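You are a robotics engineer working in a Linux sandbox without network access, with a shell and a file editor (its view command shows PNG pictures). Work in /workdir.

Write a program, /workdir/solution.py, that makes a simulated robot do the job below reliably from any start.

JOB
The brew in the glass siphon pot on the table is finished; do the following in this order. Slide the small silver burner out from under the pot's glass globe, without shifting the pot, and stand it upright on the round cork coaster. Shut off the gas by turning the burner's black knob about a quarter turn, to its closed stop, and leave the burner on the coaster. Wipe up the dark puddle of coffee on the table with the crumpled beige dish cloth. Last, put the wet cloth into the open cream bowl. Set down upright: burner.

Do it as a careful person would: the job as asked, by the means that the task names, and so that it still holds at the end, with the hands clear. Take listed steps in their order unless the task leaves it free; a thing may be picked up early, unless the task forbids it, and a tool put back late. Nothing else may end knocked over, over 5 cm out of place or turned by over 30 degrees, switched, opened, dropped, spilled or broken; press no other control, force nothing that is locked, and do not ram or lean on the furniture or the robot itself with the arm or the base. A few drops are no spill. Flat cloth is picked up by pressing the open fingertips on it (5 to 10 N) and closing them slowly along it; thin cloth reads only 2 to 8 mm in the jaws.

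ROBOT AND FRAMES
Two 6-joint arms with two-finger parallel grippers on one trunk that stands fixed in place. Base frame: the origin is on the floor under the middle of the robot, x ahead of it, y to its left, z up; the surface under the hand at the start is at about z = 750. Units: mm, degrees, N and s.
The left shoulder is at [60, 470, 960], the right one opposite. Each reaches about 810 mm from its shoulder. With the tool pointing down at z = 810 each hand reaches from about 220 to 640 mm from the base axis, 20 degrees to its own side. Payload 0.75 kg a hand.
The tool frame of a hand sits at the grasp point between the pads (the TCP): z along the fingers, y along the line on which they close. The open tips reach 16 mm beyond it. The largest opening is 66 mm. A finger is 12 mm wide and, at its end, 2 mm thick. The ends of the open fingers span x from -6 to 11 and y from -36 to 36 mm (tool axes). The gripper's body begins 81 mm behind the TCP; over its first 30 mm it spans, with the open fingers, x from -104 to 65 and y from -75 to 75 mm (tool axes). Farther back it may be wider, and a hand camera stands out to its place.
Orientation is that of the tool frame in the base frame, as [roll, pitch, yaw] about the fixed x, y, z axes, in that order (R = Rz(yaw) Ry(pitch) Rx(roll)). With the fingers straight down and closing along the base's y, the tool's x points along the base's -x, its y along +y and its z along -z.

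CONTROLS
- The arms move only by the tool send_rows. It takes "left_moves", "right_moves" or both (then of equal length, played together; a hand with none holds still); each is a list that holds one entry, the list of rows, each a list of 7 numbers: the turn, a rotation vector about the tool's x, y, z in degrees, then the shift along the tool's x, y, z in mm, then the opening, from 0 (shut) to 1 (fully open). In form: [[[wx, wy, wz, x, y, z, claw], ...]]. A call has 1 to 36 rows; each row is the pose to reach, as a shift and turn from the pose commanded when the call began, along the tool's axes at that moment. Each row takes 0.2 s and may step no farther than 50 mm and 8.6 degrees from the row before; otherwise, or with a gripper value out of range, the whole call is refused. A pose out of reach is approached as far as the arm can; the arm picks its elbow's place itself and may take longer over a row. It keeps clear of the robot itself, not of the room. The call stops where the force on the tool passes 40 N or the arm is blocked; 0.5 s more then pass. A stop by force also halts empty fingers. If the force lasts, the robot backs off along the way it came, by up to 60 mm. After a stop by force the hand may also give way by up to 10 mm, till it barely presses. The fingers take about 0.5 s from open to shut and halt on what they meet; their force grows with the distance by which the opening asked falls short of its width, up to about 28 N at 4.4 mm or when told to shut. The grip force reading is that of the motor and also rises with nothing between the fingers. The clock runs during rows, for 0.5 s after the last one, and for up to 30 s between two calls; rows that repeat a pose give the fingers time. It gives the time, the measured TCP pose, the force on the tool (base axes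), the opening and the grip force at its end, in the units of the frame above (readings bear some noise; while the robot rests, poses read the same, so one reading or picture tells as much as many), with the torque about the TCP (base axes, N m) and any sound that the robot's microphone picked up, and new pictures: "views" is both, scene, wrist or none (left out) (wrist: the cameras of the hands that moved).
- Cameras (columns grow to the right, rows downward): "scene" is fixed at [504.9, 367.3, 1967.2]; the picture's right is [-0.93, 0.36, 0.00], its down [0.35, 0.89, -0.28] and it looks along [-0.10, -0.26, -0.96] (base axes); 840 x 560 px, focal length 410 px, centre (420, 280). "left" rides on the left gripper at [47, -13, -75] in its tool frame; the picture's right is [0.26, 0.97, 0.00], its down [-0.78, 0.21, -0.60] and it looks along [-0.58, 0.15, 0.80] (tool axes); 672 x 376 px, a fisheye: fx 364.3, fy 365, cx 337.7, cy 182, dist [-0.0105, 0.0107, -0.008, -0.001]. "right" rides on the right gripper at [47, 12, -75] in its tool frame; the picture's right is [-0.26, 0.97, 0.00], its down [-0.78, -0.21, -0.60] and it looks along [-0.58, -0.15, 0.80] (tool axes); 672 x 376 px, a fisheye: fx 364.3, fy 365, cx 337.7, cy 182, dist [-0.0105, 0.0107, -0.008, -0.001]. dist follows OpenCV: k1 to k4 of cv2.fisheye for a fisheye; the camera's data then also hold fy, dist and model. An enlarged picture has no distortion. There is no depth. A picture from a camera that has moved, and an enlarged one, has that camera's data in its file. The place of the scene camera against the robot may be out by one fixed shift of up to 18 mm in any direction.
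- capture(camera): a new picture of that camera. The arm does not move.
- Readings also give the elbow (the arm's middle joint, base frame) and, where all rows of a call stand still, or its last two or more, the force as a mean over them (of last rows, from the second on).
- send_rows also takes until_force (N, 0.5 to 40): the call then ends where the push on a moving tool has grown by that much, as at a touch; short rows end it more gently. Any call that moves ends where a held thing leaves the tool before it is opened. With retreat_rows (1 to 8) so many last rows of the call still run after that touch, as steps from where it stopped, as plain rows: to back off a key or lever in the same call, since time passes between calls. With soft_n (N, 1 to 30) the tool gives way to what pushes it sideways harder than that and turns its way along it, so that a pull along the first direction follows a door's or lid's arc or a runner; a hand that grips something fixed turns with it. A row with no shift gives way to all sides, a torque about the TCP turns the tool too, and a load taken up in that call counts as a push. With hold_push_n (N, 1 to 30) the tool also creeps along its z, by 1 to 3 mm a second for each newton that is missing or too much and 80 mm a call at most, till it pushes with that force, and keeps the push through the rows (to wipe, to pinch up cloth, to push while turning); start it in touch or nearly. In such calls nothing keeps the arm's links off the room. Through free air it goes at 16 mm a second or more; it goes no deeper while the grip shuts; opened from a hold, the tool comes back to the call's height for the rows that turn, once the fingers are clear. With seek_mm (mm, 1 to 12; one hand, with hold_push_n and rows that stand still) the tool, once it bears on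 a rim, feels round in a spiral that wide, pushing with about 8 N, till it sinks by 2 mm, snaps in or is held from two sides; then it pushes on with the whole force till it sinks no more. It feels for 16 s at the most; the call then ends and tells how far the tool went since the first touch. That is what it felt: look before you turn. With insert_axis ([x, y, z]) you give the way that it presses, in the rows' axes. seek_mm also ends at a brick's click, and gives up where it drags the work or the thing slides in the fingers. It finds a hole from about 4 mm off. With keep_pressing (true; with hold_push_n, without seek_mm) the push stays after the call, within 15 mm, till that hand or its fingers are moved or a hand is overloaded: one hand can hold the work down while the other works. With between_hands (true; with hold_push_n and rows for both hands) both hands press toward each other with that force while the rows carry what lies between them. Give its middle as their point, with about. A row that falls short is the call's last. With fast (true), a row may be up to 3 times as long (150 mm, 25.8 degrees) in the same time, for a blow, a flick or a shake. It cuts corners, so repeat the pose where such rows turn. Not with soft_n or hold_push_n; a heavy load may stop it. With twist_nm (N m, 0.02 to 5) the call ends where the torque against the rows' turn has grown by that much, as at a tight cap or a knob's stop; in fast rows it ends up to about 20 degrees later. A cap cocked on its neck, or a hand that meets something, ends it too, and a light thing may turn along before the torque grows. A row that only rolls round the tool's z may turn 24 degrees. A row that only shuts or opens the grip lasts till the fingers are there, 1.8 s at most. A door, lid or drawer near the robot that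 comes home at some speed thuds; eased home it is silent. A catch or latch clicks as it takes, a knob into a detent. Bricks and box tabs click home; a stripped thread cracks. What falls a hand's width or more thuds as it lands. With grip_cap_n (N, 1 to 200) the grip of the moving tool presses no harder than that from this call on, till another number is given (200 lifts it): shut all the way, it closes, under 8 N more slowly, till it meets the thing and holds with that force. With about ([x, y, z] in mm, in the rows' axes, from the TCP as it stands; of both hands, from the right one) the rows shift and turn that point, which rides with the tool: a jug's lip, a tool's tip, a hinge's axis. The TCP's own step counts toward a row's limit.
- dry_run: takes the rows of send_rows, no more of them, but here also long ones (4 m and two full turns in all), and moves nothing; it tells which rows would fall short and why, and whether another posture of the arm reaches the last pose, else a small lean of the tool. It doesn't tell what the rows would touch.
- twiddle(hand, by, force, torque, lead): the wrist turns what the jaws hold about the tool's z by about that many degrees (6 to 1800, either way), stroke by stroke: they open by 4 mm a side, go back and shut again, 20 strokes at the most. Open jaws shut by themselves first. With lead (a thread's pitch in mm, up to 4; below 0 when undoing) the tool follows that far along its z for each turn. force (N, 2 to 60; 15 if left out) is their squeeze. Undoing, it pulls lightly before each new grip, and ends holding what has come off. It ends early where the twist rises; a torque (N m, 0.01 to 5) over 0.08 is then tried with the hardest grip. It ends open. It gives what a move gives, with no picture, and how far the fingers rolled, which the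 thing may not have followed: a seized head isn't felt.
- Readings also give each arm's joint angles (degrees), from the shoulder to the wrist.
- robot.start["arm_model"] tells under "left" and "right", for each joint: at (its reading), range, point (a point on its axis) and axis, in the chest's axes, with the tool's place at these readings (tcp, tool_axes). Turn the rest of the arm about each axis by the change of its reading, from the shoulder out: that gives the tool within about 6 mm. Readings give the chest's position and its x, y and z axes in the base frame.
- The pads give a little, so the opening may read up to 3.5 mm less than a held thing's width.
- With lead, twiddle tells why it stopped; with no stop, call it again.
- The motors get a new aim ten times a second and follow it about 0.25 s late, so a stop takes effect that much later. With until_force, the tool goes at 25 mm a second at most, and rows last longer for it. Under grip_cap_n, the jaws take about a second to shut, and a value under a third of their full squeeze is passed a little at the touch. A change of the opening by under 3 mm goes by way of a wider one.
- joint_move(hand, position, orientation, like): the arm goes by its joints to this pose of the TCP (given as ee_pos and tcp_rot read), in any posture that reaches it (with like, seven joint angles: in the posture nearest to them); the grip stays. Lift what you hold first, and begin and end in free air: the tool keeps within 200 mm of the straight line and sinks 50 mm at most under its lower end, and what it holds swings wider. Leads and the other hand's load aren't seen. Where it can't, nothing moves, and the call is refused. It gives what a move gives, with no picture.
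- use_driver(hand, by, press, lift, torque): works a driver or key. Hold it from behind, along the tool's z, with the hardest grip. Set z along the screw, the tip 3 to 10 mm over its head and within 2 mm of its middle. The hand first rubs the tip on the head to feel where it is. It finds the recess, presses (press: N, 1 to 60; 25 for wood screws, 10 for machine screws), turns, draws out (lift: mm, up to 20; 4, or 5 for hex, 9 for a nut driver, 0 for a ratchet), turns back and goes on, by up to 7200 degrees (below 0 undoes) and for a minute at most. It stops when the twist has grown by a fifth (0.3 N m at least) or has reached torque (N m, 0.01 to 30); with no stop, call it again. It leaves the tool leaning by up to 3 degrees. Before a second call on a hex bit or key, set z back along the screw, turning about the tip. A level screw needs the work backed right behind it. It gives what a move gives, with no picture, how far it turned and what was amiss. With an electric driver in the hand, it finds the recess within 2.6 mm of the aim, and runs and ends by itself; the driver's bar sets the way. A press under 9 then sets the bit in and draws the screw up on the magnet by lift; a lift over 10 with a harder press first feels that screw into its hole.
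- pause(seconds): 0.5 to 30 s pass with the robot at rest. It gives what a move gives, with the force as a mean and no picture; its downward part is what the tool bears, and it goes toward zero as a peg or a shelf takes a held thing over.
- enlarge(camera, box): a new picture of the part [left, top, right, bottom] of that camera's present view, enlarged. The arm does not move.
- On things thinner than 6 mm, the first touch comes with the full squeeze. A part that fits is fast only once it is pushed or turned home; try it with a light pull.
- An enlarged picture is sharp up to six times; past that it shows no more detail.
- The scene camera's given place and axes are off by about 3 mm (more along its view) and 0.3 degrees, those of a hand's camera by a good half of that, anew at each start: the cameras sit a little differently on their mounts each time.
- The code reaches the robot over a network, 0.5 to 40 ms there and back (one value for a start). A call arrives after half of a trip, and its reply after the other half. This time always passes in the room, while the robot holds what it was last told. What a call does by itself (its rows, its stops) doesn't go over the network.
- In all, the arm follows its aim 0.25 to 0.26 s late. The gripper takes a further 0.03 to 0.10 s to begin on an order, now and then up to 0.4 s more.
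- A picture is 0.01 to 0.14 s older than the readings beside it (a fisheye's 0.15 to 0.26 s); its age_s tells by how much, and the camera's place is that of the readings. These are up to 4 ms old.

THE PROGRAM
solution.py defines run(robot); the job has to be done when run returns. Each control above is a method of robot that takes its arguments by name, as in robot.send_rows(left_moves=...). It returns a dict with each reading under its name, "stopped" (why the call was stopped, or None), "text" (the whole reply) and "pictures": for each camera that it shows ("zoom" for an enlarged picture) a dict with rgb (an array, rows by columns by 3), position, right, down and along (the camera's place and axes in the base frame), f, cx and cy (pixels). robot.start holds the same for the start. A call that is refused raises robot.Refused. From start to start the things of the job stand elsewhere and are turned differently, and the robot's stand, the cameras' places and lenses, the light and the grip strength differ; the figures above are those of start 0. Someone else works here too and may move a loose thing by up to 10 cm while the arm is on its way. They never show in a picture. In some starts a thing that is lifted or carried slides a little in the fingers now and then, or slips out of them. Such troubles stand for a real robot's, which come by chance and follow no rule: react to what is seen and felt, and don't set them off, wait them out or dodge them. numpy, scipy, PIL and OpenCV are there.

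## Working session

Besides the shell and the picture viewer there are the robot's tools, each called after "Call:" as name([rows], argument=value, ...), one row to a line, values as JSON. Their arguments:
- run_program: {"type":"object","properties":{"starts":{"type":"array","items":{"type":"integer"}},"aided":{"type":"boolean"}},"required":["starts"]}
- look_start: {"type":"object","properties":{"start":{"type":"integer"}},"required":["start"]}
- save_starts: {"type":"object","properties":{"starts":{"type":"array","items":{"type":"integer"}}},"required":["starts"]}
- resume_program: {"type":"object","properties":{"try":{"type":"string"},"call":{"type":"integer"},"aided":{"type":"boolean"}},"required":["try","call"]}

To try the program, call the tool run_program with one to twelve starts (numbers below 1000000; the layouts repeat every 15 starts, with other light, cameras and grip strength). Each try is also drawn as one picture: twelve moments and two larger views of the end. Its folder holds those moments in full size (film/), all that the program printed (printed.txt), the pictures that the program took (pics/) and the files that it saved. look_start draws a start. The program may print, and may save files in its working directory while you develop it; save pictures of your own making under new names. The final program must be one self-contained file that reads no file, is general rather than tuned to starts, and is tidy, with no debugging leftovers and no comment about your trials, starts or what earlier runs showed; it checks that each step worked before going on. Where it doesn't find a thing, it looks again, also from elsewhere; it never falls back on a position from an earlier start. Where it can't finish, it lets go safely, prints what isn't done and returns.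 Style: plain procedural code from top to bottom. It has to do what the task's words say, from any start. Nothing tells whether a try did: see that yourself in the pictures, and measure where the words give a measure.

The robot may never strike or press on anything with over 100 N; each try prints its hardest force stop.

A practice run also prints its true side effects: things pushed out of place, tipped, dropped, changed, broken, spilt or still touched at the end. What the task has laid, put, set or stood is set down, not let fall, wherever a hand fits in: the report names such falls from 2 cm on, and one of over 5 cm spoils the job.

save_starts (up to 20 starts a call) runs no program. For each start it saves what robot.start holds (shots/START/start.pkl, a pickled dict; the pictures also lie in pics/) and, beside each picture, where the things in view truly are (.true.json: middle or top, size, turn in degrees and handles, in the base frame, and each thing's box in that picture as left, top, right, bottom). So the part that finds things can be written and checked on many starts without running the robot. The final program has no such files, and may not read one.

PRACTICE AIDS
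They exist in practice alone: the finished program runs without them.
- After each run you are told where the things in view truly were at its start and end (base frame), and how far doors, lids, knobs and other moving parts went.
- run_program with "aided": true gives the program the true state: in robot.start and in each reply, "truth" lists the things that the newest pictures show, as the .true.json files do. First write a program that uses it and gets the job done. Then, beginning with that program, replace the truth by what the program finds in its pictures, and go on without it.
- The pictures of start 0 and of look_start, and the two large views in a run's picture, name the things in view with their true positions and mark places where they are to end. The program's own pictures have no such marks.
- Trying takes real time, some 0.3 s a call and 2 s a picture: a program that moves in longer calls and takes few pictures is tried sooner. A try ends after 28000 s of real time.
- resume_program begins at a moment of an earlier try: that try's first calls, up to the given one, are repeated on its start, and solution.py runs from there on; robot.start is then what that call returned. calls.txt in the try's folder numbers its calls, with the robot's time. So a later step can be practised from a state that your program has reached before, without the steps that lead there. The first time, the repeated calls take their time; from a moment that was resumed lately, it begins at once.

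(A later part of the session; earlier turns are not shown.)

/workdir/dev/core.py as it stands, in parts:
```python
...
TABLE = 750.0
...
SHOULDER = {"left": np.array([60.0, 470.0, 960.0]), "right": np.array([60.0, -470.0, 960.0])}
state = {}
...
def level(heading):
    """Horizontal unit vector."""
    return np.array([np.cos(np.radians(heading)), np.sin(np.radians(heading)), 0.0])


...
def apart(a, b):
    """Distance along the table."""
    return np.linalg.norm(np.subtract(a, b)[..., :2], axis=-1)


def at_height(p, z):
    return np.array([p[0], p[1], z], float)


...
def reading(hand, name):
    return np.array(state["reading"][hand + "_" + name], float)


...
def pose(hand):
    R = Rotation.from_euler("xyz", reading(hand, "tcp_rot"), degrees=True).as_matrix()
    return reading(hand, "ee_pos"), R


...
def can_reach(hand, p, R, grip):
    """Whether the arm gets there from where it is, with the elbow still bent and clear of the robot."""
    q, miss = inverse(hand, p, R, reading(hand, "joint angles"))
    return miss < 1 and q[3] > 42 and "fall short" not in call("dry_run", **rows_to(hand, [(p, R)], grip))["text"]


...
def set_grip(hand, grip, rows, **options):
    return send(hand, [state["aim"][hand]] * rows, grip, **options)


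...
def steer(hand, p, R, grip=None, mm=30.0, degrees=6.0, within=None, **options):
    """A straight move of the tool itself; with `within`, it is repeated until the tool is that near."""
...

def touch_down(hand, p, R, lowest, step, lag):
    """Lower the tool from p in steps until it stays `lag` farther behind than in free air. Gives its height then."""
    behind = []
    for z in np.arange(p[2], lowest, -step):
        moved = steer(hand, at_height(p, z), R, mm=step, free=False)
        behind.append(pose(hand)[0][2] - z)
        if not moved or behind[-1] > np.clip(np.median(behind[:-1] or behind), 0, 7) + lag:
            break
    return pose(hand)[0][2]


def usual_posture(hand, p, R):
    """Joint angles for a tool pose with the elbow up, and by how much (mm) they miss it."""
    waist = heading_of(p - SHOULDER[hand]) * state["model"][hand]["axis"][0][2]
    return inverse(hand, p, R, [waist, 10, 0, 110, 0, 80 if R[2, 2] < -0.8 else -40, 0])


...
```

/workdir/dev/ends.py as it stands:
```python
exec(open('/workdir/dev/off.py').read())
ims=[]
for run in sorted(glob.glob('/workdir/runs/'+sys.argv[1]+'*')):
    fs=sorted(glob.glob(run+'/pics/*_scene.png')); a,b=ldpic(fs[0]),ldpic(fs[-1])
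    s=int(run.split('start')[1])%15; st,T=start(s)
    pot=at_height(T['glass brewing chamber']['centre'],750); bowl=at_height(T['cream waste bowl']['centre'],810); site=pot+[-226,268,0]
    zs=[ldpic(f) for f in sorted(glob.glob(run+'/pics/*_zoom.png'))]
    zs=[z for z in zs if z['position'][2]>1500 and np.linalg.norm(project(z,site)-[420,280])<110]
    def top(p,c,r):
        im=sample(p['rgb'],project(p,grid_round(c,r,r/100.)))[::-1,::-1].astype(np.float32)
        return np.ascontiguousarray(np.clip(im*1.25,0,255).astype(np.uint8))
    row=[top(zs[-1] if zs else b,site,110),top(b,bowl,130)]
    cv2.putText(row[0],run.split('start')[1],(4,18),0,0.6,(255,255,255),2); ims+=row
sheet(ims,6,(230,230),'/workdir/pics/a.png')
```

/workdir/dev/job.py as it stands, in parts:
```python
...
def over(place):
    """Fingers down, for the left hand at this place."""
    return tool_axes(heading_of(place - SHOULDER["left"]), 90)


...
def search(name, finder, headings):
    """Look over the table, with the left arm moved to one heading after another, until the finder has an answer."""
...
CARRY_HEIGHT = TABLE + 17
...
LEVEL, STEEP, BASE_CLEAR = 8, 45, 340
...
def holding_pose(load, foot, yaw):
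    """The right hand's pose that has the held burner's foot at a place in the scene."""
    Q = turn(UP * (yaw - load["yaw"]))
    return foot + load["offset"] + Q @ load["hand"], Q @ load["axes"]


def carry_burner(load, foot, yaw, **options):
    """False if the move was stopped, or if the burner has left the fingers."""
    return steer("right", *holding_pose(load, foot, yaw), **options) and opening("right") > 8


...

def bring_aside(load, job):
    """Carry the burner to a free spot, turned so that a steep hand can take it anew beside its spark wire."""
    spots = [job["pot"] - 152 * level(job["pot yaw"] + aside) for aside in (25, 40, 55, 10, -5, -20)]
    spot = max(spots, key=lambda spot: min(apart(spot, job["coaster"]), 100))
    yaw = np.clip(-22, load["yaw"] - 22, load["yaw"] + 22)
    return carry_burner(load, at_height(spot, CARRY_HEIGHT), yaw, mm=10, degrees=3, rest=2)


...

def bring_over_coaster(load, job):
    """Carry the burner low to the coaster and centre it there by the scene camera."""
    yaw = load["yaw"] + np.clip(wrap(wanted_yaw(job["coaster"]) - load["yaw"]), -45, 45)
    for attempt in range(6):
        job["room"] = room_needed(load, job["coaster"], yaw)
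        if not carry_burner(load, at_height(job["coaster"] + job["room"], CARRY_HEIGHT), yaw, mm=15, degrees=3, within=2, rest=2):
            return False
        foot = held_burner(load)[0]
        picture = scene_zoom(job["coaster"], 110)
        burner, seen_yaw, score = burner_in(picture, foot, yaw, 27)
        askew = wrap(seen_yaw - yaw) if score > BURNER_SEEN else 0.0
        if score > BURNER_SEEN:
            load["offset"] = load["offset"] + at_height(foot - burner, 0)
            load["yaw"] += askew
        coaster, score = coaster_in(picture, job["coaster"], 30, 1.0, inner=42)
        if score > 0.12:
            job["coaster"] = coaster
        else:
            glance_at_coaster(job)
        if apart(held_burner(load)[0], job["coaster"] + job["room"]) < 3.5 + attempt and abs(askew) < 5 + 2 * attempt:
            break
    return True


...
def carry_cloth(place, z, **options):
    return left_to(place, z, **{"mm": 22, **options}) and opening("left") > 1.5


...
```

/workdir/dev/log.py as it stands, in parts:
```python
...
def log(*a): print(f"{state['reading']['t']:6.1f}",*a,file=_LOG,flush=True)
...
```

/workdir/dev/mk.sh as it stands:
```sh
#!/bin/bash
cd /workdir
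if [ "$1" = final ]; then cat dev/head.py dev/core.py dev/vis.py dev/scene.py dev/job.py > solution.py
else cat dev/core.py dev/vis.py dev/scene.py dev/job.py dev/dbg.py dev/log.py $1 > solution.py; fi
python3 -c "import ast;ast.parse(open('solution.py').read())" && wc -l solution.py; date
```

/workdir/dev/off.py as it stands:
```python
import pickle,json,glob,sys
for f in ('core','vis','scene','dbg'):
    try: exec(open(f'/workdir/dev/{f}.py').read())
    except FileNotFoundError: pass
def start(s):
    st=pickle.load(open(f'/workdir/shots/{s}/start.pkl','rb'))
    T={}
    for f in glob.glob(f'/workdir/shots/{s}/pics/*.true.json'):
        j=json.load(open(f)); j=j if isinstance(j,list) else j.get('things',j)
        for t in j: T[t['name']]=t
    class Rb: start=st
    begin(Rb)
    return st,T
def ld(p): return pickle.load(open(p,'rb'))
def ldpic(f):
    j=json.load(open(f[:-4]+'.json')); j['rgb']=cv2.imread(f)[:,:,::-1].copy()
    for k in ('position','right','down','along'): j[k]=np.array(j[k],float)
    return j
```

View /workdir/pics/a.png

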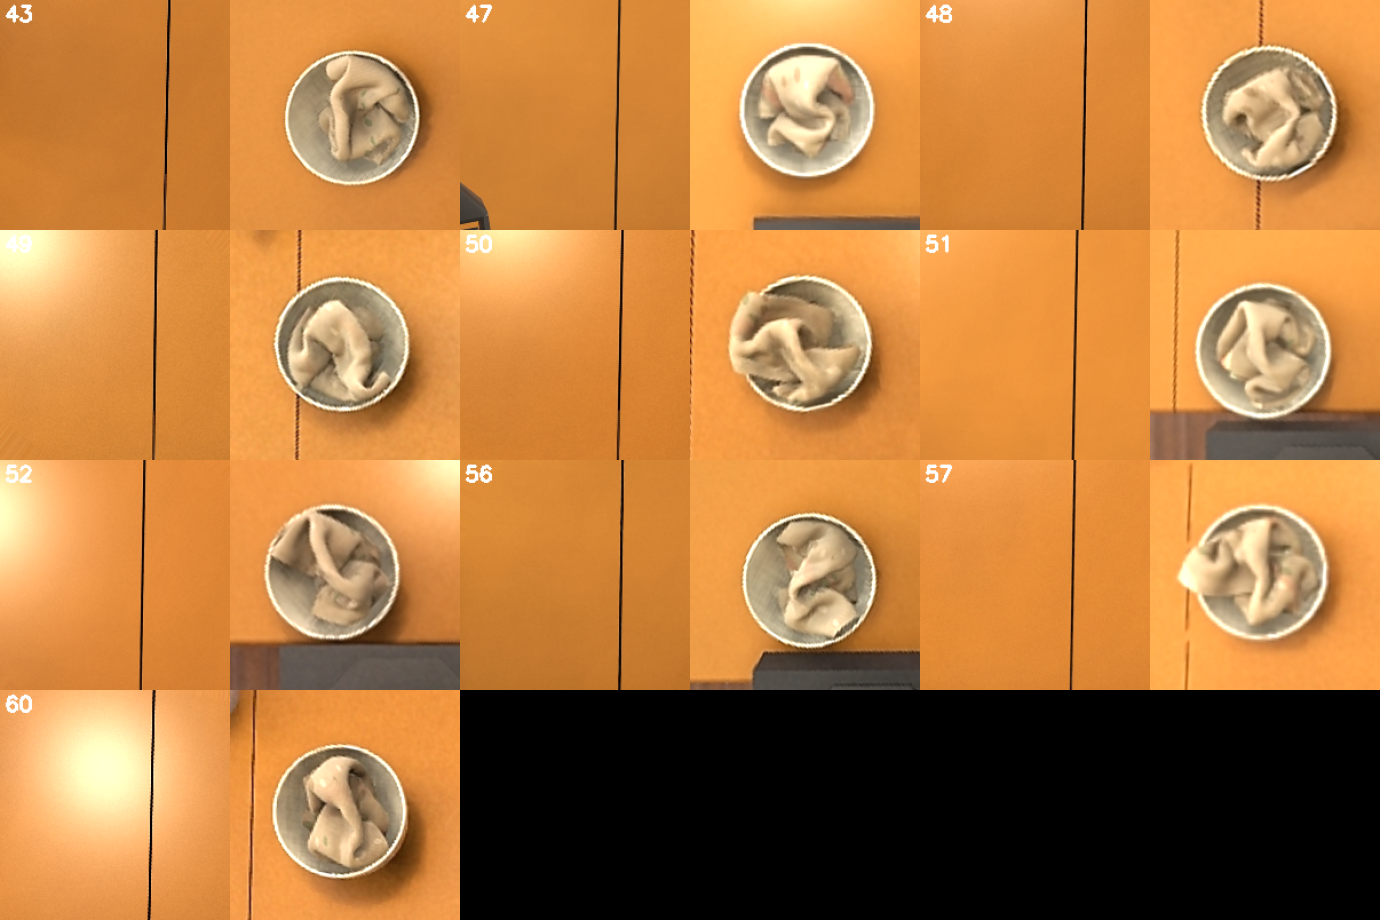

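```bash
cd /workdir; awk '$1>=70 && $1<=140' runs/025_start57/log.txt | grep -v ' pic ' | cut -c1-150 | head -50; cat > dev/d20.py <<'E'
import glob,re,sys
for run in sorted(glob.glob('/workdir/runs/02[45]*')):
    L=open(run+'/log.txt').read().splitlines()
    for i,l in enumerate(L):
        if 'touch_down' in l and sys.argv[1] in l:
            z0=float(re.search(r'\[\s*\S+\s+\S+\s+(\S+)\s*\]',l).group(1)); rows=[]
            for m in L[i-1::-1]:
                if 'steer' not in m: continue
                a=[list(map(float,x.split())) for x in re.findall(r'\[([^\]]*)\]',m)[:3]]
                rows.append((a[0][2],a[1][2],a[2][2]))
                if abs(a[0][2]-z0)<0.6 or len(rows)>14: break
            print(run[-7:],'%.0f'%rows[0][0],' '.join('%.1f/%.0f'%r[1:] for r in rows[::-1]))
E
python3 dev/d20.py left | cut -c1-130
```

```text
  70.6   steer r [369. -24. 863.] err [ 1.3 -2.6 -1.1] F [  5.  14. -12.] op 42.5 j5 -66 L [-0.2  0.2 -0.1 -0.3] 
  72.2   steer r [320. -35. 933.] err [0.6 0.1 0. ] F [ 3. 16. -8.] op 65.5 j5 -63 L [-0.2  0.2 -0.1  0. ] 
  72.2 burner_in  -> ([395.3 -35.3 750. ] -23.63 0.84) 
  72.2 coaster_in  -> ([358.3 -42.3 756. ] 0.01) 
  72.2 way_to_pinch  -> (108.36 45) 
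  74.0   swing r [321. -35. 933.] q [ 80.  27. 108.  85. -63. -47.]
  78.5   steer r [ 432. -144.  870.] err [-1.6  0.7  1. ] F [-15.  -6.   2.] op 65.5 j5 -64 L [-0.2  0.2  0.1  0. ] 
  78.5 match 7 reach 63 q 0.76 [405.4 -38.2 737.1] [ -1.3  -3.  -21.9] moved [ 10.1  -2.9 -12.9]
  78.5 match 8 reach 20 q 0.77 [405.4 -38.2 737.1] [ -1.3  -3.1 -21.9] moved [ 0. -0.  0.]
  78.5 burner_in  -> ([394.9 -35.2 750. ] -20.41 0.85) 
  92.0   steer r [420. -93. 819.] err [-0.   2.   0.6] F [13.  7. -6.] op 65.5 j5 -53 L [-0.1  0.3 -0.1  0. ] 
  92.0 match 9 reach 6 q 0.18 [404.3 -32.  736.2] [  0.2  -3.7 -21.6] moved [-1.1  6.2 -0.9]
  92.0 match 10 reach 20 q 0.24 [395.2  -4.8 744.7] [  1.4  -1.3 -17.8] moved [-10.1  33.4   7.6]
  95.6   grip r 1.00 op 65.5 0.0 [420.1 -90.9 820.5]
  97.3   steer r [ 423. -102.  860.] err [-1.6 -0.6 -2.7] F [15. 10. -8.] op 65.5 j5 -56 L [-0.2  0.3 -0.1 -0.4] 
  98.9   steer r [ 437. -150.  930.] err [-1.4  1.1  0.3] F [16.  7. -6.] op 65.5 j5 -70 L [-0.1  0.3 -0.1 -0.4] 
  98.9 grasp_burner  -> None [6.6s]
  98.9 burner_in  -> ([372.9   0.8 750. ] 11.09 0.27) 
 102.8   swing r [ 454. -401. 1020.] q [ 10. -12. 148.  -0. -35.   0.]
 102.8 burner_in  -> ([381.9  19.3 750. ] -21.91 0.87) [3.0s]
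 102.8 coaster_in  -> ([424.9  17.3 756. ] 0.01) 
 102.8 way_to_pinch  -> (112.66 45) 
 109.0   swing r [ 459. -165.  950.] q [  17.   34.   82. -120.  -81.   66.]
 110.9   steer r [426. -87. 870.] err [-2.3 -0.9 -1.5] F [-14. -10.   3.] op 65.5 j5 -64 L [-0.1 -0.2  0.2 -0.4] 
 110.9 match 11 reach 63 q 0.75 [393.9  18.  738.1] [ -0.9  -3.3 -21.8] moved [ 12.   -1.3 -11.9]
 110.9 match 12 reach 20 q 0.75 [393.9  18.  738.1] [ -0.9  -3.3 -21.8] moved [ 0. -0.  0.]
 110.9 burner_in  -> ([381.9  19.  750. ] -20.26 0.88) 
 120.1   steer r [413. -35. 820.] err [0.8 0.3 0.5] F [18. 13. -7.] op 65.5 j5 -55 L [-0.4  0.3 -0.   0.4] 
 120.1 match 13 reach 6 q 0.78 [391.8  19.9 742.6] [ -0.4  -3.5 -21.6] moved [-2.1  1.9  4.6]
 129.7   steer r [398.  -4. 825.] err [-0.3  0.7  0.8] F [-7. -6.  3.] op 65.5 j5 -53 L [-0.4  0.5 -0.2  0.4] 
 129.7 match 14 reach 6 q 0.73 [392.3  21.  744.9] [ -0.1  -3.4 -21.8] moved [0.5 1.1 2.3]
 132.4   steer r [390.  17. 827.] err [-0.5  0.2 -0. ] F [-13. -14.   5.] op 65.5 j5 -52 L [-0.4  0.3 -0.1  0.4] 
 132.4 match 15 reach 6 q 0.76 [392.5  21.5 746.2] [  0.   -3.4 -21.9] moved [0.2 0.5 1.3]
 137.0   grip r 0.00 op 25.2 21.6 [389.6  18.6 827.1]
 137.0 grasp_burner  -> [392.5  21.5 746.2] [8.1s]
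 138.9   steer r [390.  19. 844.] err [ 1.3 -0.2  3.4] F [  4.   4. -10.] op 25.2 j5 -54 L [-0.   0.3 -0.1  0.4] 
 138.9 slide_out  -> True 
 138.9 coaster_in  -> ([ 240. -111.  756.] 0.67) 
 138.9 room_needed  -> [4. 0. 0.] 
start10 765 -1.9/4 -1.7/5 -2.0/5 -1.2/5 -0.8/4 1.3/4 0.9/7 5.5/9
start10 775 -1.3/5 0.1/7 0.0/6 0.7/8 2.2/11 5.0/16
start10 770 0.9/6 2.1/4 1.3/7 2.3/6 4.0/6 4.2/10 6.6/13
start10 797 2.0/7 0.8/6 1.3/7 2.5/7 2.7/12
start38 760 0.6/5 2.0/4 1.3/6 1.8/3 2.7/5 0.6/6 1.7/5 5.5/8 9.4/15
start38 775 -0.4/4 -0.6/6 -0.1/8 0.5/9 2.0/13 4.8/22
start38 797 -1.7/6 -2.7/6 -1.9/6 -1.5/8 1.4/14
start44 765 -0.9/5 -1.8/4 -0.6/5 -0.5/5 -0.7/5 0.1/4 0.7/6 4.1/12
start44 770 0.5/7 1.0/7 0.4/7 1.5/8 1.1/10 3.7/13 6.7/24
start44 797 0.5/8 0.4/7 0.3/8 0.6/9 2.3/18
start45 760 0.6/7 1.2/6 0.8/6 0.9/5 0.8/5 0.9/5 0.2/6 4.2/10 8.6/19
start45 770 0.3/8 1.0/5 -0.3/7 0.3/9 0.8/9 1.7/12 4.7/18
start45 797 1.8/7 1.3/7 1.6/7 1.9/6 2.9/10
start46 765 -1.5/5 -0.5/6 0.0/6 -0.9/6 -0.6/5 -2.4/3 1.1/6 4.2/11
start46 770 -0.2/6 0.1/5 1.4/7 1.1/7 2.3/8 4.6/12 7.0/16
start46 775 -1.8/5 -0.2/6 -0.9/7 0.3/8 2.1/12 5.2/18
start46 797 0.6/8 0.9/8 0.7/8 1.1/8 1.7/12
_start9 765 -0.2/5 -1.2/4 -0.9/5 -0.6/6 -0.5/5 0.8/6 1.7/8 5.6/13
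_start9 770 0.1/6 0.6/7 0.6/7 0.8/8 1.8/11 4.0/18 7.3/28
_start9 770 0.1/6 2.0/5 0.7/7 1.2/7 2.5/12 4.7/19 8.3/29
_start9 797 1.0/7 0.6/7 1.0/7 1.2/7 2.3/10
start43 760 -0.2/5 -0.1/5 0.0/5 -0.6/5 1.1/5 -0.2/5 -0.1/6 3.9/11 8.6/16
start43 770 -0.8/6 -0.5/6 -0.5/6 0.1/7 1.3/9 2.4/12 5.3/20
start43 765 0.3/6 0.2/7 0.7/6 1.8/8 1.6/8 2.7/10 5.0/16 8.5/25
start43 797 0.0/6 0.0/6 0.3/6 0.7/7 1.3/9
start47 765 -0.7/5 -1.4/6 -1.3/6 -1.1/6 -0.9/6 -0.5/6 0.7/8 5.0/13
start47 770 0.3/8 -0.3/7 1.2/7 1.5/8 2.5/10 4.5/16 7.9/27
start47 770 0.4/7 0.7/7 0.8/9 1.4/8 2.0/9 4.6/15 8.4/28
start47 797 1.4/9 1.2/8 1.2/8 1.3/8 1.2/10
start48 765 -1.2/6 -0.3/6 -0.1/6 -0.2/6 -0.8/6 -1.4/6 1.2/8 4.6/14
start48 770 -0.6/7 -1.4/8 -1.9/8 -0.5/9 0.2/13 3.3/20 6.7/32
start48 770 0.8/7 2.1/7 1.7/8 2.3/9 3.3/10 4.5/16 7.9/26
start48 797 0.1/6 -0.7/7 -0.3/6 -0.4/7 -0.2/8
start49 765 -1.1/6 -0.4/5 -1.1/6 -0.4/6 -1.0/7 -1.6/6 1.0/10 5.5/19
start49 770 0.7/8 -0.2/8 -0.9/8 -0.5/8 0.6/9 1.8/18 5.0/33
start49 770 -0.3/7 1.0/7 0.4/9 1.4/8 2.7/12 4.8/18 8.1/32
start49 797 0.3/7 0.6/7 0.5/7 0.4/7 1.8/9
start50 760 -0.9/5 0.1/5 0.2/5 1.1/4 0.1/4 1.3/4 0.4/5 3.9/7 8.4/16
start50 775 0.4/6 0.7/6 0.6/7 1.7/10 2.8/13 5.2/21
start50 770 -0.2/6 -0.2/7 0.2/7 0.8/8 2.2/11 4.1/18 8.0/27
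start50 797 0.5/6 0.4/6 0.5/7 1.3/6 2.1/11
start51 765 -0.4/5 -0.2/5 0.1/4 1.0/3 1.2/4 -0.7/5 1.1/6 4.9/10
start51 775 0.1/6 0.8/6 1.6/6 2.4/6 3.3/10 5.8/14
start51 775 0.3/6 1.1/6 1.4/7 2.2/10 4.7/15 7.7/21
start51 797 -0.1/8 1.4/7 1.0/7 0.9/10 2.3/16
start52 765 -0.4/5 0.1/6 0.9/4 -1.2/5 0.7/4 0.1/5 0.9/5 4.3/8
start52 775 0.9/6 1.3/7 1.9/8 2.5/9 3.8/12 6.5/17
start52 780 -0.4/7 0.3/8 1.1/10 2.4/13 4.9/18
start52 797 -0.1/8 -0.1/8 -0.5/9 -0.4/10 2.1/17
start56 765 -1.9/3 0.0/4 -1.1/5 0.1/6 -1.0/5 -0.2/5 0.9/8 4.9/14
start56 775 -0.3/8 0.3/9 -0.1/10 1.5/16 3.9/24 7.2/34
start56 775 0.0/8 0.5/9 1.4/10 3.1/9 4.0/14 6.8/21
start56 797 1.2/8 1.3/9 1.4/8 1.3/8 1.9/11
start57 765 1.1/6 0.5/5 1.1/6 1.7/6 0.2/3 0.6/6 1.2/8 5.2/13
start57 775 -1.0/7 -1.0/7 -0.8/8 0.7/9 1.1/10 4.4/18
start57 770 -2.7/6 -2.1/8 -1.8/8 -1.3/11 0.6/19 3.9/32 10.1/12
start57 797 0.6/8 0.4/6 0.5/7 0.6/5 2.2/9
start60 765 0.7/7 0.8/6 0.2/6 -0.6/5 -0.7/5 0.0/5 1.1/7 4.3/11
start60 770 0.1/7 0.1/8 0.2/8 0.4/8 1.2/11 2.9/16 6.3/24
start60 775 0.1/8 0.1/8 0.4/8 1.1/10 2.7/13 4.7/21
start60 797 1.7/6 1.0/7 0.7/7 1.2/7 2.9/10
```

```bash
cd /workdir; python3 dev/d20.py right | cut -c1-130
```

```text
start10 823 3.5/8 0.8/4 3.1/5 0.4/1 3.7/8 5.4/8 7.0/10
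start38 829 3.0/6 2.5/3 1.0/2 2.5/6 2.6/7 1.4/1 4.4/5 7.1/4
start38 835 -0.7/5 0.1/4 0.4/5 1.8/7 4.1/8
start44 818 0.6/6 -0.3/4 -1.8/3 1.0/6 -1.2/4 1.0/5 3.5/8
start44 824 -0.5/4 1.6/3 0.2/4 1.8/2 2.1/7 4.5/6 6.6/9
start45 825 0.4/6 1.1/6 0.4/7 2.9/10 5.5/9
start45 827 1.2/3 -0.4/3 -0.2/2 0.2/3 0.7/2 1.1/5 3.3/6 5.3/5
start46 818 0.1/9 -0.3/8 0.0/8 1.0/7 0.6/8 2.7/10 4.7/11
_start9 826 1.1/7 0.3/7 -0.7/8 -0.2/6 -2.1/7 -0.6/7 1.0/7 1.2/9 3.5/8
_start9 833 -2.8/3 0.1/3 -0.7/3 0.2/2 2.1/7 4.3/9
start43 823 1.7/6 -3.3/2 0.4/4 -1.7/4 0.7/6 3.3/9 5.6/7
start47 825 1.0/6 0.1/6 1.5/7 3.7/8 5.8/8
start48 812 2.9/6 2.7/6 1.3/5 2.6/6 1.0/3 1.0/6 3.0/7 3.3/6 4.0/6 4.9/8 7.2/9
start48 840 0.5/3 0.8/3 1.1/4 0.3/1 0.8/4 0.6/4 2.6/5 4.9/6
start49 826 0.7/8 -0.9/7 -2.6/2 -2.4/3 0.5/6 -2.6/3 -0.8/6 1.1/3 3.4/9
start49 834 1.4/3 0.0/1 -0.6/1 0.4/5 2.6/7 5.2/6
start50 820 3.1/7 0.8/6 3.4/4 2.4/6 0.9/6 2.8/3 1.0/3 3.3/6 5.3/5 7.7/9
start50 827 0.2/2 1.4/4 1.7/3 1.8/3 4.1/5 6.8/6
start51 821 0.5/3 -0.2/2 -1.0/3 -0.6/4 1.7/7 4.3/9
start51 822 -0.6/4 -1.5/3 -0.4/4 0.1/4 1.9/6 3.9/9
start52 832 1.3/7 0.3/7 -0.9/4 0.4/7 0.9/7 3.2/7 5.3/9
start56 836 0.0/6 -0.2/0 0.1/7 0.5/4
start56 830 0.8/5 0.5/4 1.2/4 2.5/6 4.1/9
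start57 816 -0.7/6 0.0/6 -1.0/6 0.7/6 1.4/5 0.7/7 3.2/8 5.1/8
start57 826 1.7/4 2.1/3 1.6/4 1.6/4 1.1/4 2.9/7 4.8/9
start60 820 1.3/7 0.0/3 0.5/6 -0.6/2 0.6/8 -0.3/3 1.8/8 4.3/10
start60 827 0.9/2 -3.5/1 0.4/1 -0.4/7 2.1/8 4.6/10
```

```bash
cd /workdir; awk '$1>=36 && $1<=63' runs/025_start56/log.txt | grep -v ' pic ' | cut -c1-230 | head -50
```

```text
  37.8   grip r 0.00 op 24.9 19.3 [509.7  35.  827.6]
  37.8 grasp_burner  -> [518.5  44.4 753.4] [10.4s]
  39.1   steer r [506.  35. 830.] err [ 1.5 -2.1 -1.5] F [ 13.  16. -17.] op 24.9 j5 -45 L [-0.  -0.2  0.3 -0. ] 
  40.4   steer r [501.  35. 830.] err [-0.2 -0.6 -1.8] F [ 13.  16. -17.] op 24.9 j5 -46 L [-0.2 -0.2  0.3 -0.1] 
  41.8   steer r [494.  35. 831.] err [-0.3 -0.6 -2. ] F [ 12.  15. -16.] op 24.9 j5 -46 L [-0.2 -0.2  0.3 -0.2] 
  43.5   steer r [480.  35. 834.] err [-0.1  0.5 -0.7] F [ 11.  15. -16.] op 24.9 j5 -48 L [-0.4 -0.2  0.3 -0. ] 
  45.2   steer r [466.  35. 839.] err [-0.  -0.1  0.2] F [ 12.  15. -16.] op 24.9 j5 -50 L [-0.5 -0.2  0.3  0.1] 
  47.1   steer r [450.  34. 843.] err [ 0.1 -0.5  0.1] F [ 11.  14. -16.] op 24.9 j5 -51 L [-0.5 -0.2  0.3 -0. ] 
  50.3   steer r [410.  34. 845.] err [0.8 0.9 1.6] F [  8.  13. -15.] op 24.9 j5 -55 L [-0.3 -0.2  0.3  0.1] 
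  50.3 slide_out  -> True 
  50.3 coaster_in  -> ([ 220. -122.  756.] 0.11) 
  53.1   steer r [370. -26. 845.] err [-0.7  0.2  2. ] F [  5.  13. -15.] op 24.9 j5 -70 L [-0.  -0.2  0.3  0.1] 
  53.1 bring_aside  -> True 
  54.5   steer r [369. -26. 844.] err [1.2 1.8 0. ] F [ -2. -12.   6.] op 24.9 j5 -70 L [-0.  -0.2  0.3  0.1] 
  55.8   steer r [369. -26. 841.] err [ 0.2 -0.9 -0.2] F [2. 4. 0.] op 24.9 j5 -70 L [-0.  -0.2  0.3  0.1] 
  56.9   steer r [369. -26. 839.] err [0.3 1.5 0.1] F [ -5. -12.   7.] op 24.9 j5 -70 L [-0.  -0.2  0.3  0.1] 
  57.8 SHORT ["right hand out of reach, approached as far as the arm can: row 2 (row 2: the arm would meet the robot's body; short by 3.0 mm and 0.0 degrees)"]
  57.8   steer r [369. -26. 836.] err [0.  1.5 0.5] F [-0. -4.  4.] op 24.9 j5 -70 L [-0.  -0.2  0.3  0.1] STOP
  57.8 touch_down (right [368.9 -26.2 843.6] R[-9.7 95.8 11.8] 814.60) -> 836.60 
  59.5   grip r 0.65 op 42.9 0.1 [368.6 -23.6 837.1]
  61.3   steer r [357. -26. 877.] err [-0.9  0.8  1.8] F [  4.  12. -12.] op 42.9 j5 -70 L [-0.  -0.2  0.3 -0.2] 
  62.8   steer r [308. -38. 947.] err [-0.4  1.3  1.3] F [ 3. 15. -8.] op 65.8 j5 -64 L [-0.1 -0.2  0.3 -0.3] 
  62.8 burner_in  -> ([385.1 -39.8 750. ] -20.10 0.88) 
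  62.8 coaster_in  -> ([384.1 -47.8 756. ] 0.01) 
  62.8 way_to_pinch  -> (108.92 45) 
```

```bash
cd /workdir; python3 - <<'E'
s=open('dev/core.py').read()
old=s[s.index("def touch_down"):s.index("def usual_posture")]
new='''def touch_down(hand, p, R, lowest, step, lag):
    """Lower the tool from p in steps until it is borne: `lag` farther behind than in free air, or pushed up. Gives its height."""
    behind, push = [], []
    for z in np.arange(p[2], lowest, -step):
        moved = steer(hand, at_height(p, z), R, mm=step, free=False)
        behind.append(pose(hand)[0][2] - z)
        push.append(reading(hand, "wrist_force")[2])
        if not moved or behind[-1] > np.clip(np.median(behind[:-1] or behind), 0, 7) + lag or push[-1] > np.median(push) + 11:
            break
    return pose(hand)[0][2]


'''
s=s.replace(old,new); open('dev/core.py','w').write(s)
s=open('dev/job.py').read()
old=s[s.index("def bring_aside"):s.index("def bring_over_coaster")]
new='''def can_set_down(load, place, yaw):
    """Whether the right hand stays clear of the robot's base, with some mm to spare, when it stands the burner there."""
    return can_reach("right", *holding_pose(load, at_height(place, TABLE - 8) - [4, 0, 0], yaw), 0.65)


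def bring_aside(load, job):
    """Carry the burner to a free spot, turned so that a steep hand can take it anew beside its spark wire."""
    yaw = np.clip(-22, load["yaw"] - 22, load["yaw"] + 22)
    spots = [job["pot"] - 152 * level(job["pot yaw"] + aside) for aside in (25, 40, 55, 10, -5, -20)]
    spot = max(spots, key=lambda spot: min(apart(spot, job["coaster"]), 100) + 8 * can_set_down(load, spot, yaw))
    return carry_burner(load, at_height(spot, CARRY_HEIGHT), yaw, mm=10, degrees=3, rest=2)


def room_needed(load, coaster, yaw):
    """How far beyond the coaster's middle the burner has to stand for the hands to clear the robot's base."""
    for out in range(4 if coaster[0] < 250 else 0, 20 if coaster[0] < BASE_CLEAR else 1, 3):
        if can_set_down(load, coaster + [out, 0, 0], yaw):
            break
    return np.array([out, 0.0, 0.0])


'''
s=s.replace(old,new); open('dev/job.py','w').write(s)
E
cat > dev/x3.py <<'E'

# ---- test hook: the cloth is let slip at three moments
_SL={'n':0}
def _slip(lift=0):
    log('TEST SLIP',pose('left')[0].round())
    set_grip('left',0.6,4)
    p,R=pose('left'); steer('left',at_height(p,max(p[2],900 if lift else 0)),R,rest=4)
    set_grip('left',0.0,4)
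_wo=wipe_over; _so=strokes_over; _gl=glide; _lb=lower_into_bowl
def wipe_over(places,across):
    _SL['n']+=1
    if _SL['n']==1:
        p=pose('left')[0]; carry_cloth((p+places.mean(axis=0))/2,930); _slip()
    if _SL['n']==2: _SL['armed']=True
    return _wo(places,across)
def glide(hand,poses,*a,**k):
    r=_gl(hand,poses,*a,**k)
    if _SL.get('armed') and len(poses)==30 and k.get('free') is False:
        _SL['armed']=False; _slip(1)
    return r
def lower_into_bowl(job):
    if not _SL.get('b'):
        _SL['b']=1; p=pose('left')[0]; b=job['bowl']+job['offset']
        carry_cloth(b+at_height(p-b,0)/apart(p,b)*(85 if job['pot'][0]<555 else 150),1000); _slip()
    return _lb(job)
E
dev/mk.sh dev/x3.py
```

```text
1612 solution.py
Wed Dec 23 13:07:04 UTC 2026
```

Call:
run_program(starts=[62,58,71])

```text
start 62: the program ran to its end; ended at 451 s after 276 calls; force stops 0; side effects: none; picture: runs/026_start62/film.png
truly, at the start (base frame, mm): butane burner middle [530.0, 30.0, 792.0], turned 180.0 degrees; coaster middle [389.0, 6.0, 753.0], turned -73.0 degrees; gas knob middle [530.0, 67.0, 789.0], turned to 90.0 degrees (shut 0.0, open 120.0); beige dish cloth middle [496.0, 388.0, 761.0], its own corners [[522.0, 366.0, 753.0], [460.0, 255.0, 754.0], [369.0, 473.0, 754.0], [605.0, 487.0, 755.0]], 68% lying open; cream waste bowl middle [302.0, 542.0, 784.0], turned 4.0 degrees; glass brewing chamber middle [530.0, 30.0, 979.0], turned 180.0 degrees; glass siphon pot middle [554.0, 30.0, 850.0], turned 180.0 degrees; igniter button middle [530.0, -3.0, 795.0], slid to -0.0 (shut 0.0, open 4.0); paper towel middle [421.0, -234.0, 753.0], its own corners [[538.0, -204.0, 752.0], [342.0, -155.0, 760.0], [310.0, -265.0, 751.0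], [514.0, -315.0, 751.0]], 93% lying open; bamboo stirring paddle middle [477.0, -246.0, 772.0], turned 142.0 degrees; black chamber stand middle [438.0, -264.0, 786.0], turned 180.0 degrees; black coffee scoop middle [370.0, -330.0, 756.0], turned 142.0 degrees; smoked plastic grounds cup middle [259.0, -321.0, 778.0], turned 172.0 degrees
truly, at the end (base frame, mm): butane burner middle [391.0, 10.0, 798.0], turned -148.0 degrees; coaster middle [388.0, 8.0, 753.0], turned -72.0 degrees; gas knob middle [372.0, 42.0, 795.0], turned to -0.0 degrees (shut 0.0, open 120.0); beige dish cloth middle [285.0, 541.0, 796.0], its own corners [[314.0, 497.0, 774.0], [254.0, 539.0, 782.0], [262.0, 534.0, 769.0], [305.0, 565.0, 761.0]], 18% lying open; cream waste bowl middle [302.0, 542.0, 784.0], turned 4.0 degrees; black chamber stand middle [438.0, -264.0, 786.0], turned 180.0 degrees; black coffee scoop middle [370.0, -330.0, 756.0], turned 142.0 degrees; bamboo stirring paddle middle [477.0, -246.0, 772.0], turned 142.0 degrees; paper towel middle [421.0, -234.0, 753.0], its own corners [[538.0, -204.0, 752.0], [342.0, -155.0, 760.0], [310.0, -265.0, 751.0], [514.0, -315.0, 751.0]], 93% lying open; smoked plastic grounds cup middle [259.0, -321.0, 778.0], turned 172.0 degrees; glass brewing chamber middle [530.0, 30.0, 979.0], turned 180.0 degrees
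truly, parts that move: gas knob turns from 0 (shut) to 120 (open) degrees: 90 at the start, -0 to 90 on the way, -0 at the end; igniter button slides from 0 (shut) to 4 (open) mm: -0 at the start, -0 to -0 on the way, -0 at the end
The job is done.

start 58: the program ran to its end; ended at 435 s after 265 calls; force stops 0; side effects: none; picture: runs/026_start58/film.png
truly, at the start (base frame, mm): butane burner middle [580.0, 30.0, 792.0], turned 180.0 degrees; coaster middle [365.0, -7.0, 753.0], turned 39.0 degrees; beige dish cloth middle [545.0, 389.0, 761.0], its own corners [[572.0, 366.0, 753.0], [509.0, 255.0, 754.0], [424.0, 462.0, 772.0], [652.0, 489.0, 755.0]], 68% lying open; cream waste bowl middle [407.0, 517.0, 784.0], turned 3.0 degrees; glass brewing chamber middle [580.0, 30.0, 979.0], turned 180.0 degrees; smoked plastic grounds cup middle [309.0, -321.0, 778.0], turned 172.0 degrees; paper towel middle [471.0, -234.0, 753.0], its own corners [[588.0, -204.0, 752.0], [392.0, -155.0, 760.0], [360.0, -265.0, 751.0], [564.0, -315.0, 751.0]], 93% lying open; black chamber stand middle [488.0, -264.0, 786.0], turned 180.0 degrees; black coffee scoop middle [420.0, -330.0, 756.0], turned 142.0 degrees; bamboo stirring paddle middle [527.0, -246.0, 772.0], turned 142.0 degrees; glass siphon pot middle [604.0, 30.0, 850.0], turned 180.0 degrees; igniter button middle [580.0, -3.0, 795.0], slid to -0.0 (shut 0.0, open 4.0)
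truly, at the end (base frame, mm): butane burner middle [364.0, 3.0, 798.0], turned -161.0 degrees; coaster middle [366.0, 0.0, 753.0], turned 40.0 degrees; beige dish cloth middle [554.0, 566.0, 770.0], its own corners [[601.0, 511.0, 755.0], [558.0, 524.0, 765.0], [519.0, 530.0, 758.0], [562.0, 574.0, 753.0]], 27% lying open; cream waste bowl middle [407.0, 517.0, 784.0], turned 3.0 degrees; mug middle [600.0, 750.0, 797.0], turned -160.0 degrees; black coffee scoop middle [420.0, -330.0, 756.0], turned 142.0 degrees; black chamber stand middle [488.0, -264.0, 786.0], turned 180.0 degrees; mug middle [750.0, 730.0, 797.0], turned 150.0 degrees; smoked plastic grounds cup middle [309.0, -321.0, 778.0], turned 172.0 degrees; bamboo stirring paddle middle [527.0, -246.0, 772.0], turned 142.0 degrees; paper towel middle [471.0, -234.0, 753.0], its own corners [[588.0, -204.0, 752.0], [392.0, -155.0, 760.0], [360.0, -265.0, 751.0], [564.0, -315.0, 751.0]], 93% lying open; teaspoon middle [540.0, 880.0, 757.0], turned -10.0 degrees; milk jug middle [900.0, 770.0, 800.0], turned -30.0 degrees; glass brewing chamber middle [580.0, 30.0, 979.0], turned 180.0 degrees
truly, parts that move: igniter button slides from 0 (shut) to 4 (open) mm: -0 at the start, -0 to -0 on the way, -0 at the end; gas knob turns from 0 (shut) to 120 (open) degrees: 90 at the start, -0 to 90 on the way, -0 at the end
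Stopping: the left arm cannot reach [ 561.  588. 1089.]. Not done: cloth into the bowl.

start 71: the program ran to its end; ended at 524 s after 316 calls; force stops 0; side effects: none; picture: runs/026_start71/film.png
truly, at the start (base frame, mm): butane burner middle [530.0, 30.0, 792.0], turned -180.0 degrees; coaster middle [221.0, -117.0, 753.0], turned -28.0 degrees; gas knob middle [530.0, 67.0, 789.0], turned to 90.0 degrees (shut 0.0, open 120.0); beige dish cloth middle [496.0, 389.0, 761.0], its own corners [[521.0, 366.0, 753.0], [459.0, 255.0, 754.0], [369.0, 473.0, 754.0], [605.0, 488.0, 755.0]], 68% lying open; cream waste bowl middle [272.0, 542.0, 784.0], turned 65.0 degrees; glass brewing chamber middle [530.0, 30.0, 979.0], turned 180.0 degrees; glass siphon pot middle [554.0, 30.0, 850.0], turned 180.0 degrees; igniter button middle [530.0, -3.0, 795.0], slid to -0.0 (shut 0.0, open 4.0); paper towel middle [421.0, -233.0, 753.0], its own corners [[538.0, -204.0, 752.0], [342.0, -155.0, 760.0], [311.0, -265.0, 751.0], [514.0, -315.0, 751.0]], 93% lying open; bamboo stirring paddle middle [477.0, -246.0, 772.0], turned 142.0 degrees; black chamber stand middle [438.0, -264.0, 786.0], turned -180.0 degrees; smoked plastic grounds cup middle [259.0, -321.0, 778.0], turned 172.0 degrees; black coffee scoop middle [370.0, -330.0, 756.0], turned 142.0 degrees
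truly, at the end (base frame, mm): butane burner middle [227.0, -122.0, 798.0], turned 151.0 degrees; coaster middle [220.0, -121.0, 753.0], turned -29.0 degrees; beige dish cloth middle [291.0, 552.0, 794.0], its own corners [[328.0, 542.0, 786.0], [240.0, 530.0, 764.0], [241.0, 536.0, 782.0], [276.0, 555.0, 761.0]], 20% lying open; cream waste bowl middle [272.0, 542.0, 784.0], turned 65.0 degrees; black chamber stand middle [438.0, -264.0, 786.0], turned -180.0 degrees; black coffee scoop middle [370.0, -330.0, 756.0], turned 142.0 degrees; bamboo stirring paddle middle [477.0, -246.0, 772.0], turned 142.0 degrees; paper towel middle [421.0, -233.0, 753.0], its own corners [[538.0, -204.0, 752.0], [342.0, -155.0, 760.0], [311.0, -265.0, 751.0], [514.0, -315.0, 751.0]], 93% lying open; smoked plastic grounds cup middle [259.0, -321.0, 778.0], turned 172.0 degrees; glass brewing chamber middle [530.0, 30.0, 979.0], turned 180.0 degrees
truly, parts that move: gas knob turns from 0 (shut) to 120 (open) degrees: 90 at the start, -0 to 90 on the way, -0 at the end; igniter button slides from 0 (shut) to 4 (open) mm: -0 at the start, -0 to -0 on the way, -0 at the end
The job is done.
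```

```bash
cd /workdir; python3 dev/sum.py 026; cat > dev/d21.py <<'E'
exec(open('/workdir/dev/off.py').read()); exec(open('/workdir/dev/job.py').read())
st,T=start(0)
for z in (760,800,850,900,930,960,1000,1050,1080,1110,1140):
    ok=[]
    for r in range(100,720,10):
        p=at_height(SHOULDER['left']+r*level(0),z); q,m=usual_posture('left',p,over(p))
        if m<1: ok.append((r,round(q[3]),round(q[5])))
    print(z,ok[0],ok[-1],[o for o in ok if o[1]>30][-1])
print(state['model']['left']['range'])
E
python3 dev/d21.py; python3 dev/ends.py 026
```

```text
== 026_start58
5:way(33.27 8) 37:grip25.0 89:K(90.00 0.64) 89:rolls(-28.00 28.00) 111:K(39.00 0.58) 111:rolls(-28.00 28.00) 134:K(-3.00 0.61) 134:ckTrue 145:share0.00 149:ps([6 12 0.] 0.98) 153:ps([7 9 0] 0.86) 179:pinchTrue 187:wipeFalse 190:share0.00 196:ps([-6 9 0.] 0.55) 218:STOPPED ng left the tool; the commanded pose is now the measured one 225:pinchTrue 253:wipeFalse 257:share0.00 262:ps([0 6 0.] 0.73) 284:pinchTrue 323:wipeTrue 327:st859 374:wipeTrue 377:st([] []) 386:bowlFalse 390:share0.00 397:ps([0 12 0.] 0.67) 418:pinchTrue
== 026_start62
5:way(35.50 8) 33:grip23.2 81:K(91.50 0.65) 81:rolls(-28.00 28.00) 106:K(31.50 0.65) 106:rolls(-24.75 24.75) 135:K(-1.50 0.60) 135:ckTrue 146:share0.01 149:ps([1 -7 0.] 0.98) 154:ps([6 6 0.] 0.91) 178:pinchTrue 186:wipeFalse 189:share0.00 195:ps([7 7 0] 0.73) 217:pinchTrue 245:wipeFalse 249:share0.01 253:ps([0 3 0.] 0.62) 269:STOPPED ng left the tool; the commanded pose is now the measured one 281:pinchTrue 320:wipeTrue 323:st79 369:wipeTrue 372:st([] []) 382:bowlFalse 385:share0.75 392:ps([-1 5 0.] 0.92) 408:STOPPED ng left the tool; the commanded pose is now the measured one 411:STOPPED ng left the tool; the commanded pose is now the measured one 412:STOPPED ng left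 the tool; the commanded pose is now the measured one 417:pinchTrue 448:bowlTrue 451:share0.87
== 026_start71
6:way(35.50 8) 43:grip24.8 75:way(101.24 45) 108:grip25.2 147:K(90.00 0.63) 147:rolls(-28.00 28.00) 176:K(30.00 0.61) 176:rolls(-24.00 24.00) 199:K(0.00 0.54) 199:ckTrue 210:share0.00 214:ps([6 6 0.] 0.98) 218:ps([0 -12 0.] 0.90) 245:pinchTrue 254:wipeFalse 257:share0.00 262:ps([0 -6 0.] 0.57) 281:STOPPED ng left the tool; the commanded pose is now the measured one 287:pinchTrue 314:wipeFalse 317:share0.01 322:ps([9 -9 0.] 0.80) 345:pinchTrue 385:wipeTrue 389:st1853 443:wipeTrue 446:st59 455:bowlFalse 459:share0.84 491:pinchTrue 521:bowlTrue 524:share0.91
760 (100, 172, 6) (590, 37, 77) (590, 37, 77)
800 (100, 171, 29) (600, 25, 87) (590, 36, 81)
850 (100, 166, 52) (590, 31, 89) (590, 31, 89)
900 (100, 158, 69) (590, 11, 103) (580, 31, 93)
930 (100, 153, 77) (580, 19, 102) (570, 33, 96)
960 (100, 148, 84) (570, 20, 105) (560, 33, 98)
1000 (100, 140, 92) (550, 27, 106) (540, 37, 101)
1050 (100, 130, 100) (530, 20, 114) (520, 33, 108)
1080 (100, 124, 105) (510, 24, 116) (500, 34, 111)
1110 (100, 117, 110) (490, 24, 119) (480, 34, 115)
1140 (100, 110, 115) (470, 20, 125) (460, 31, 119)
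[[-175.0, 175.0], [-104.0, 70.0], [0.0, 0.0], [2.0, 178.0], [-175.0, 175.0], [-105.0, 126.0], [-175.0, 175.0]]
```

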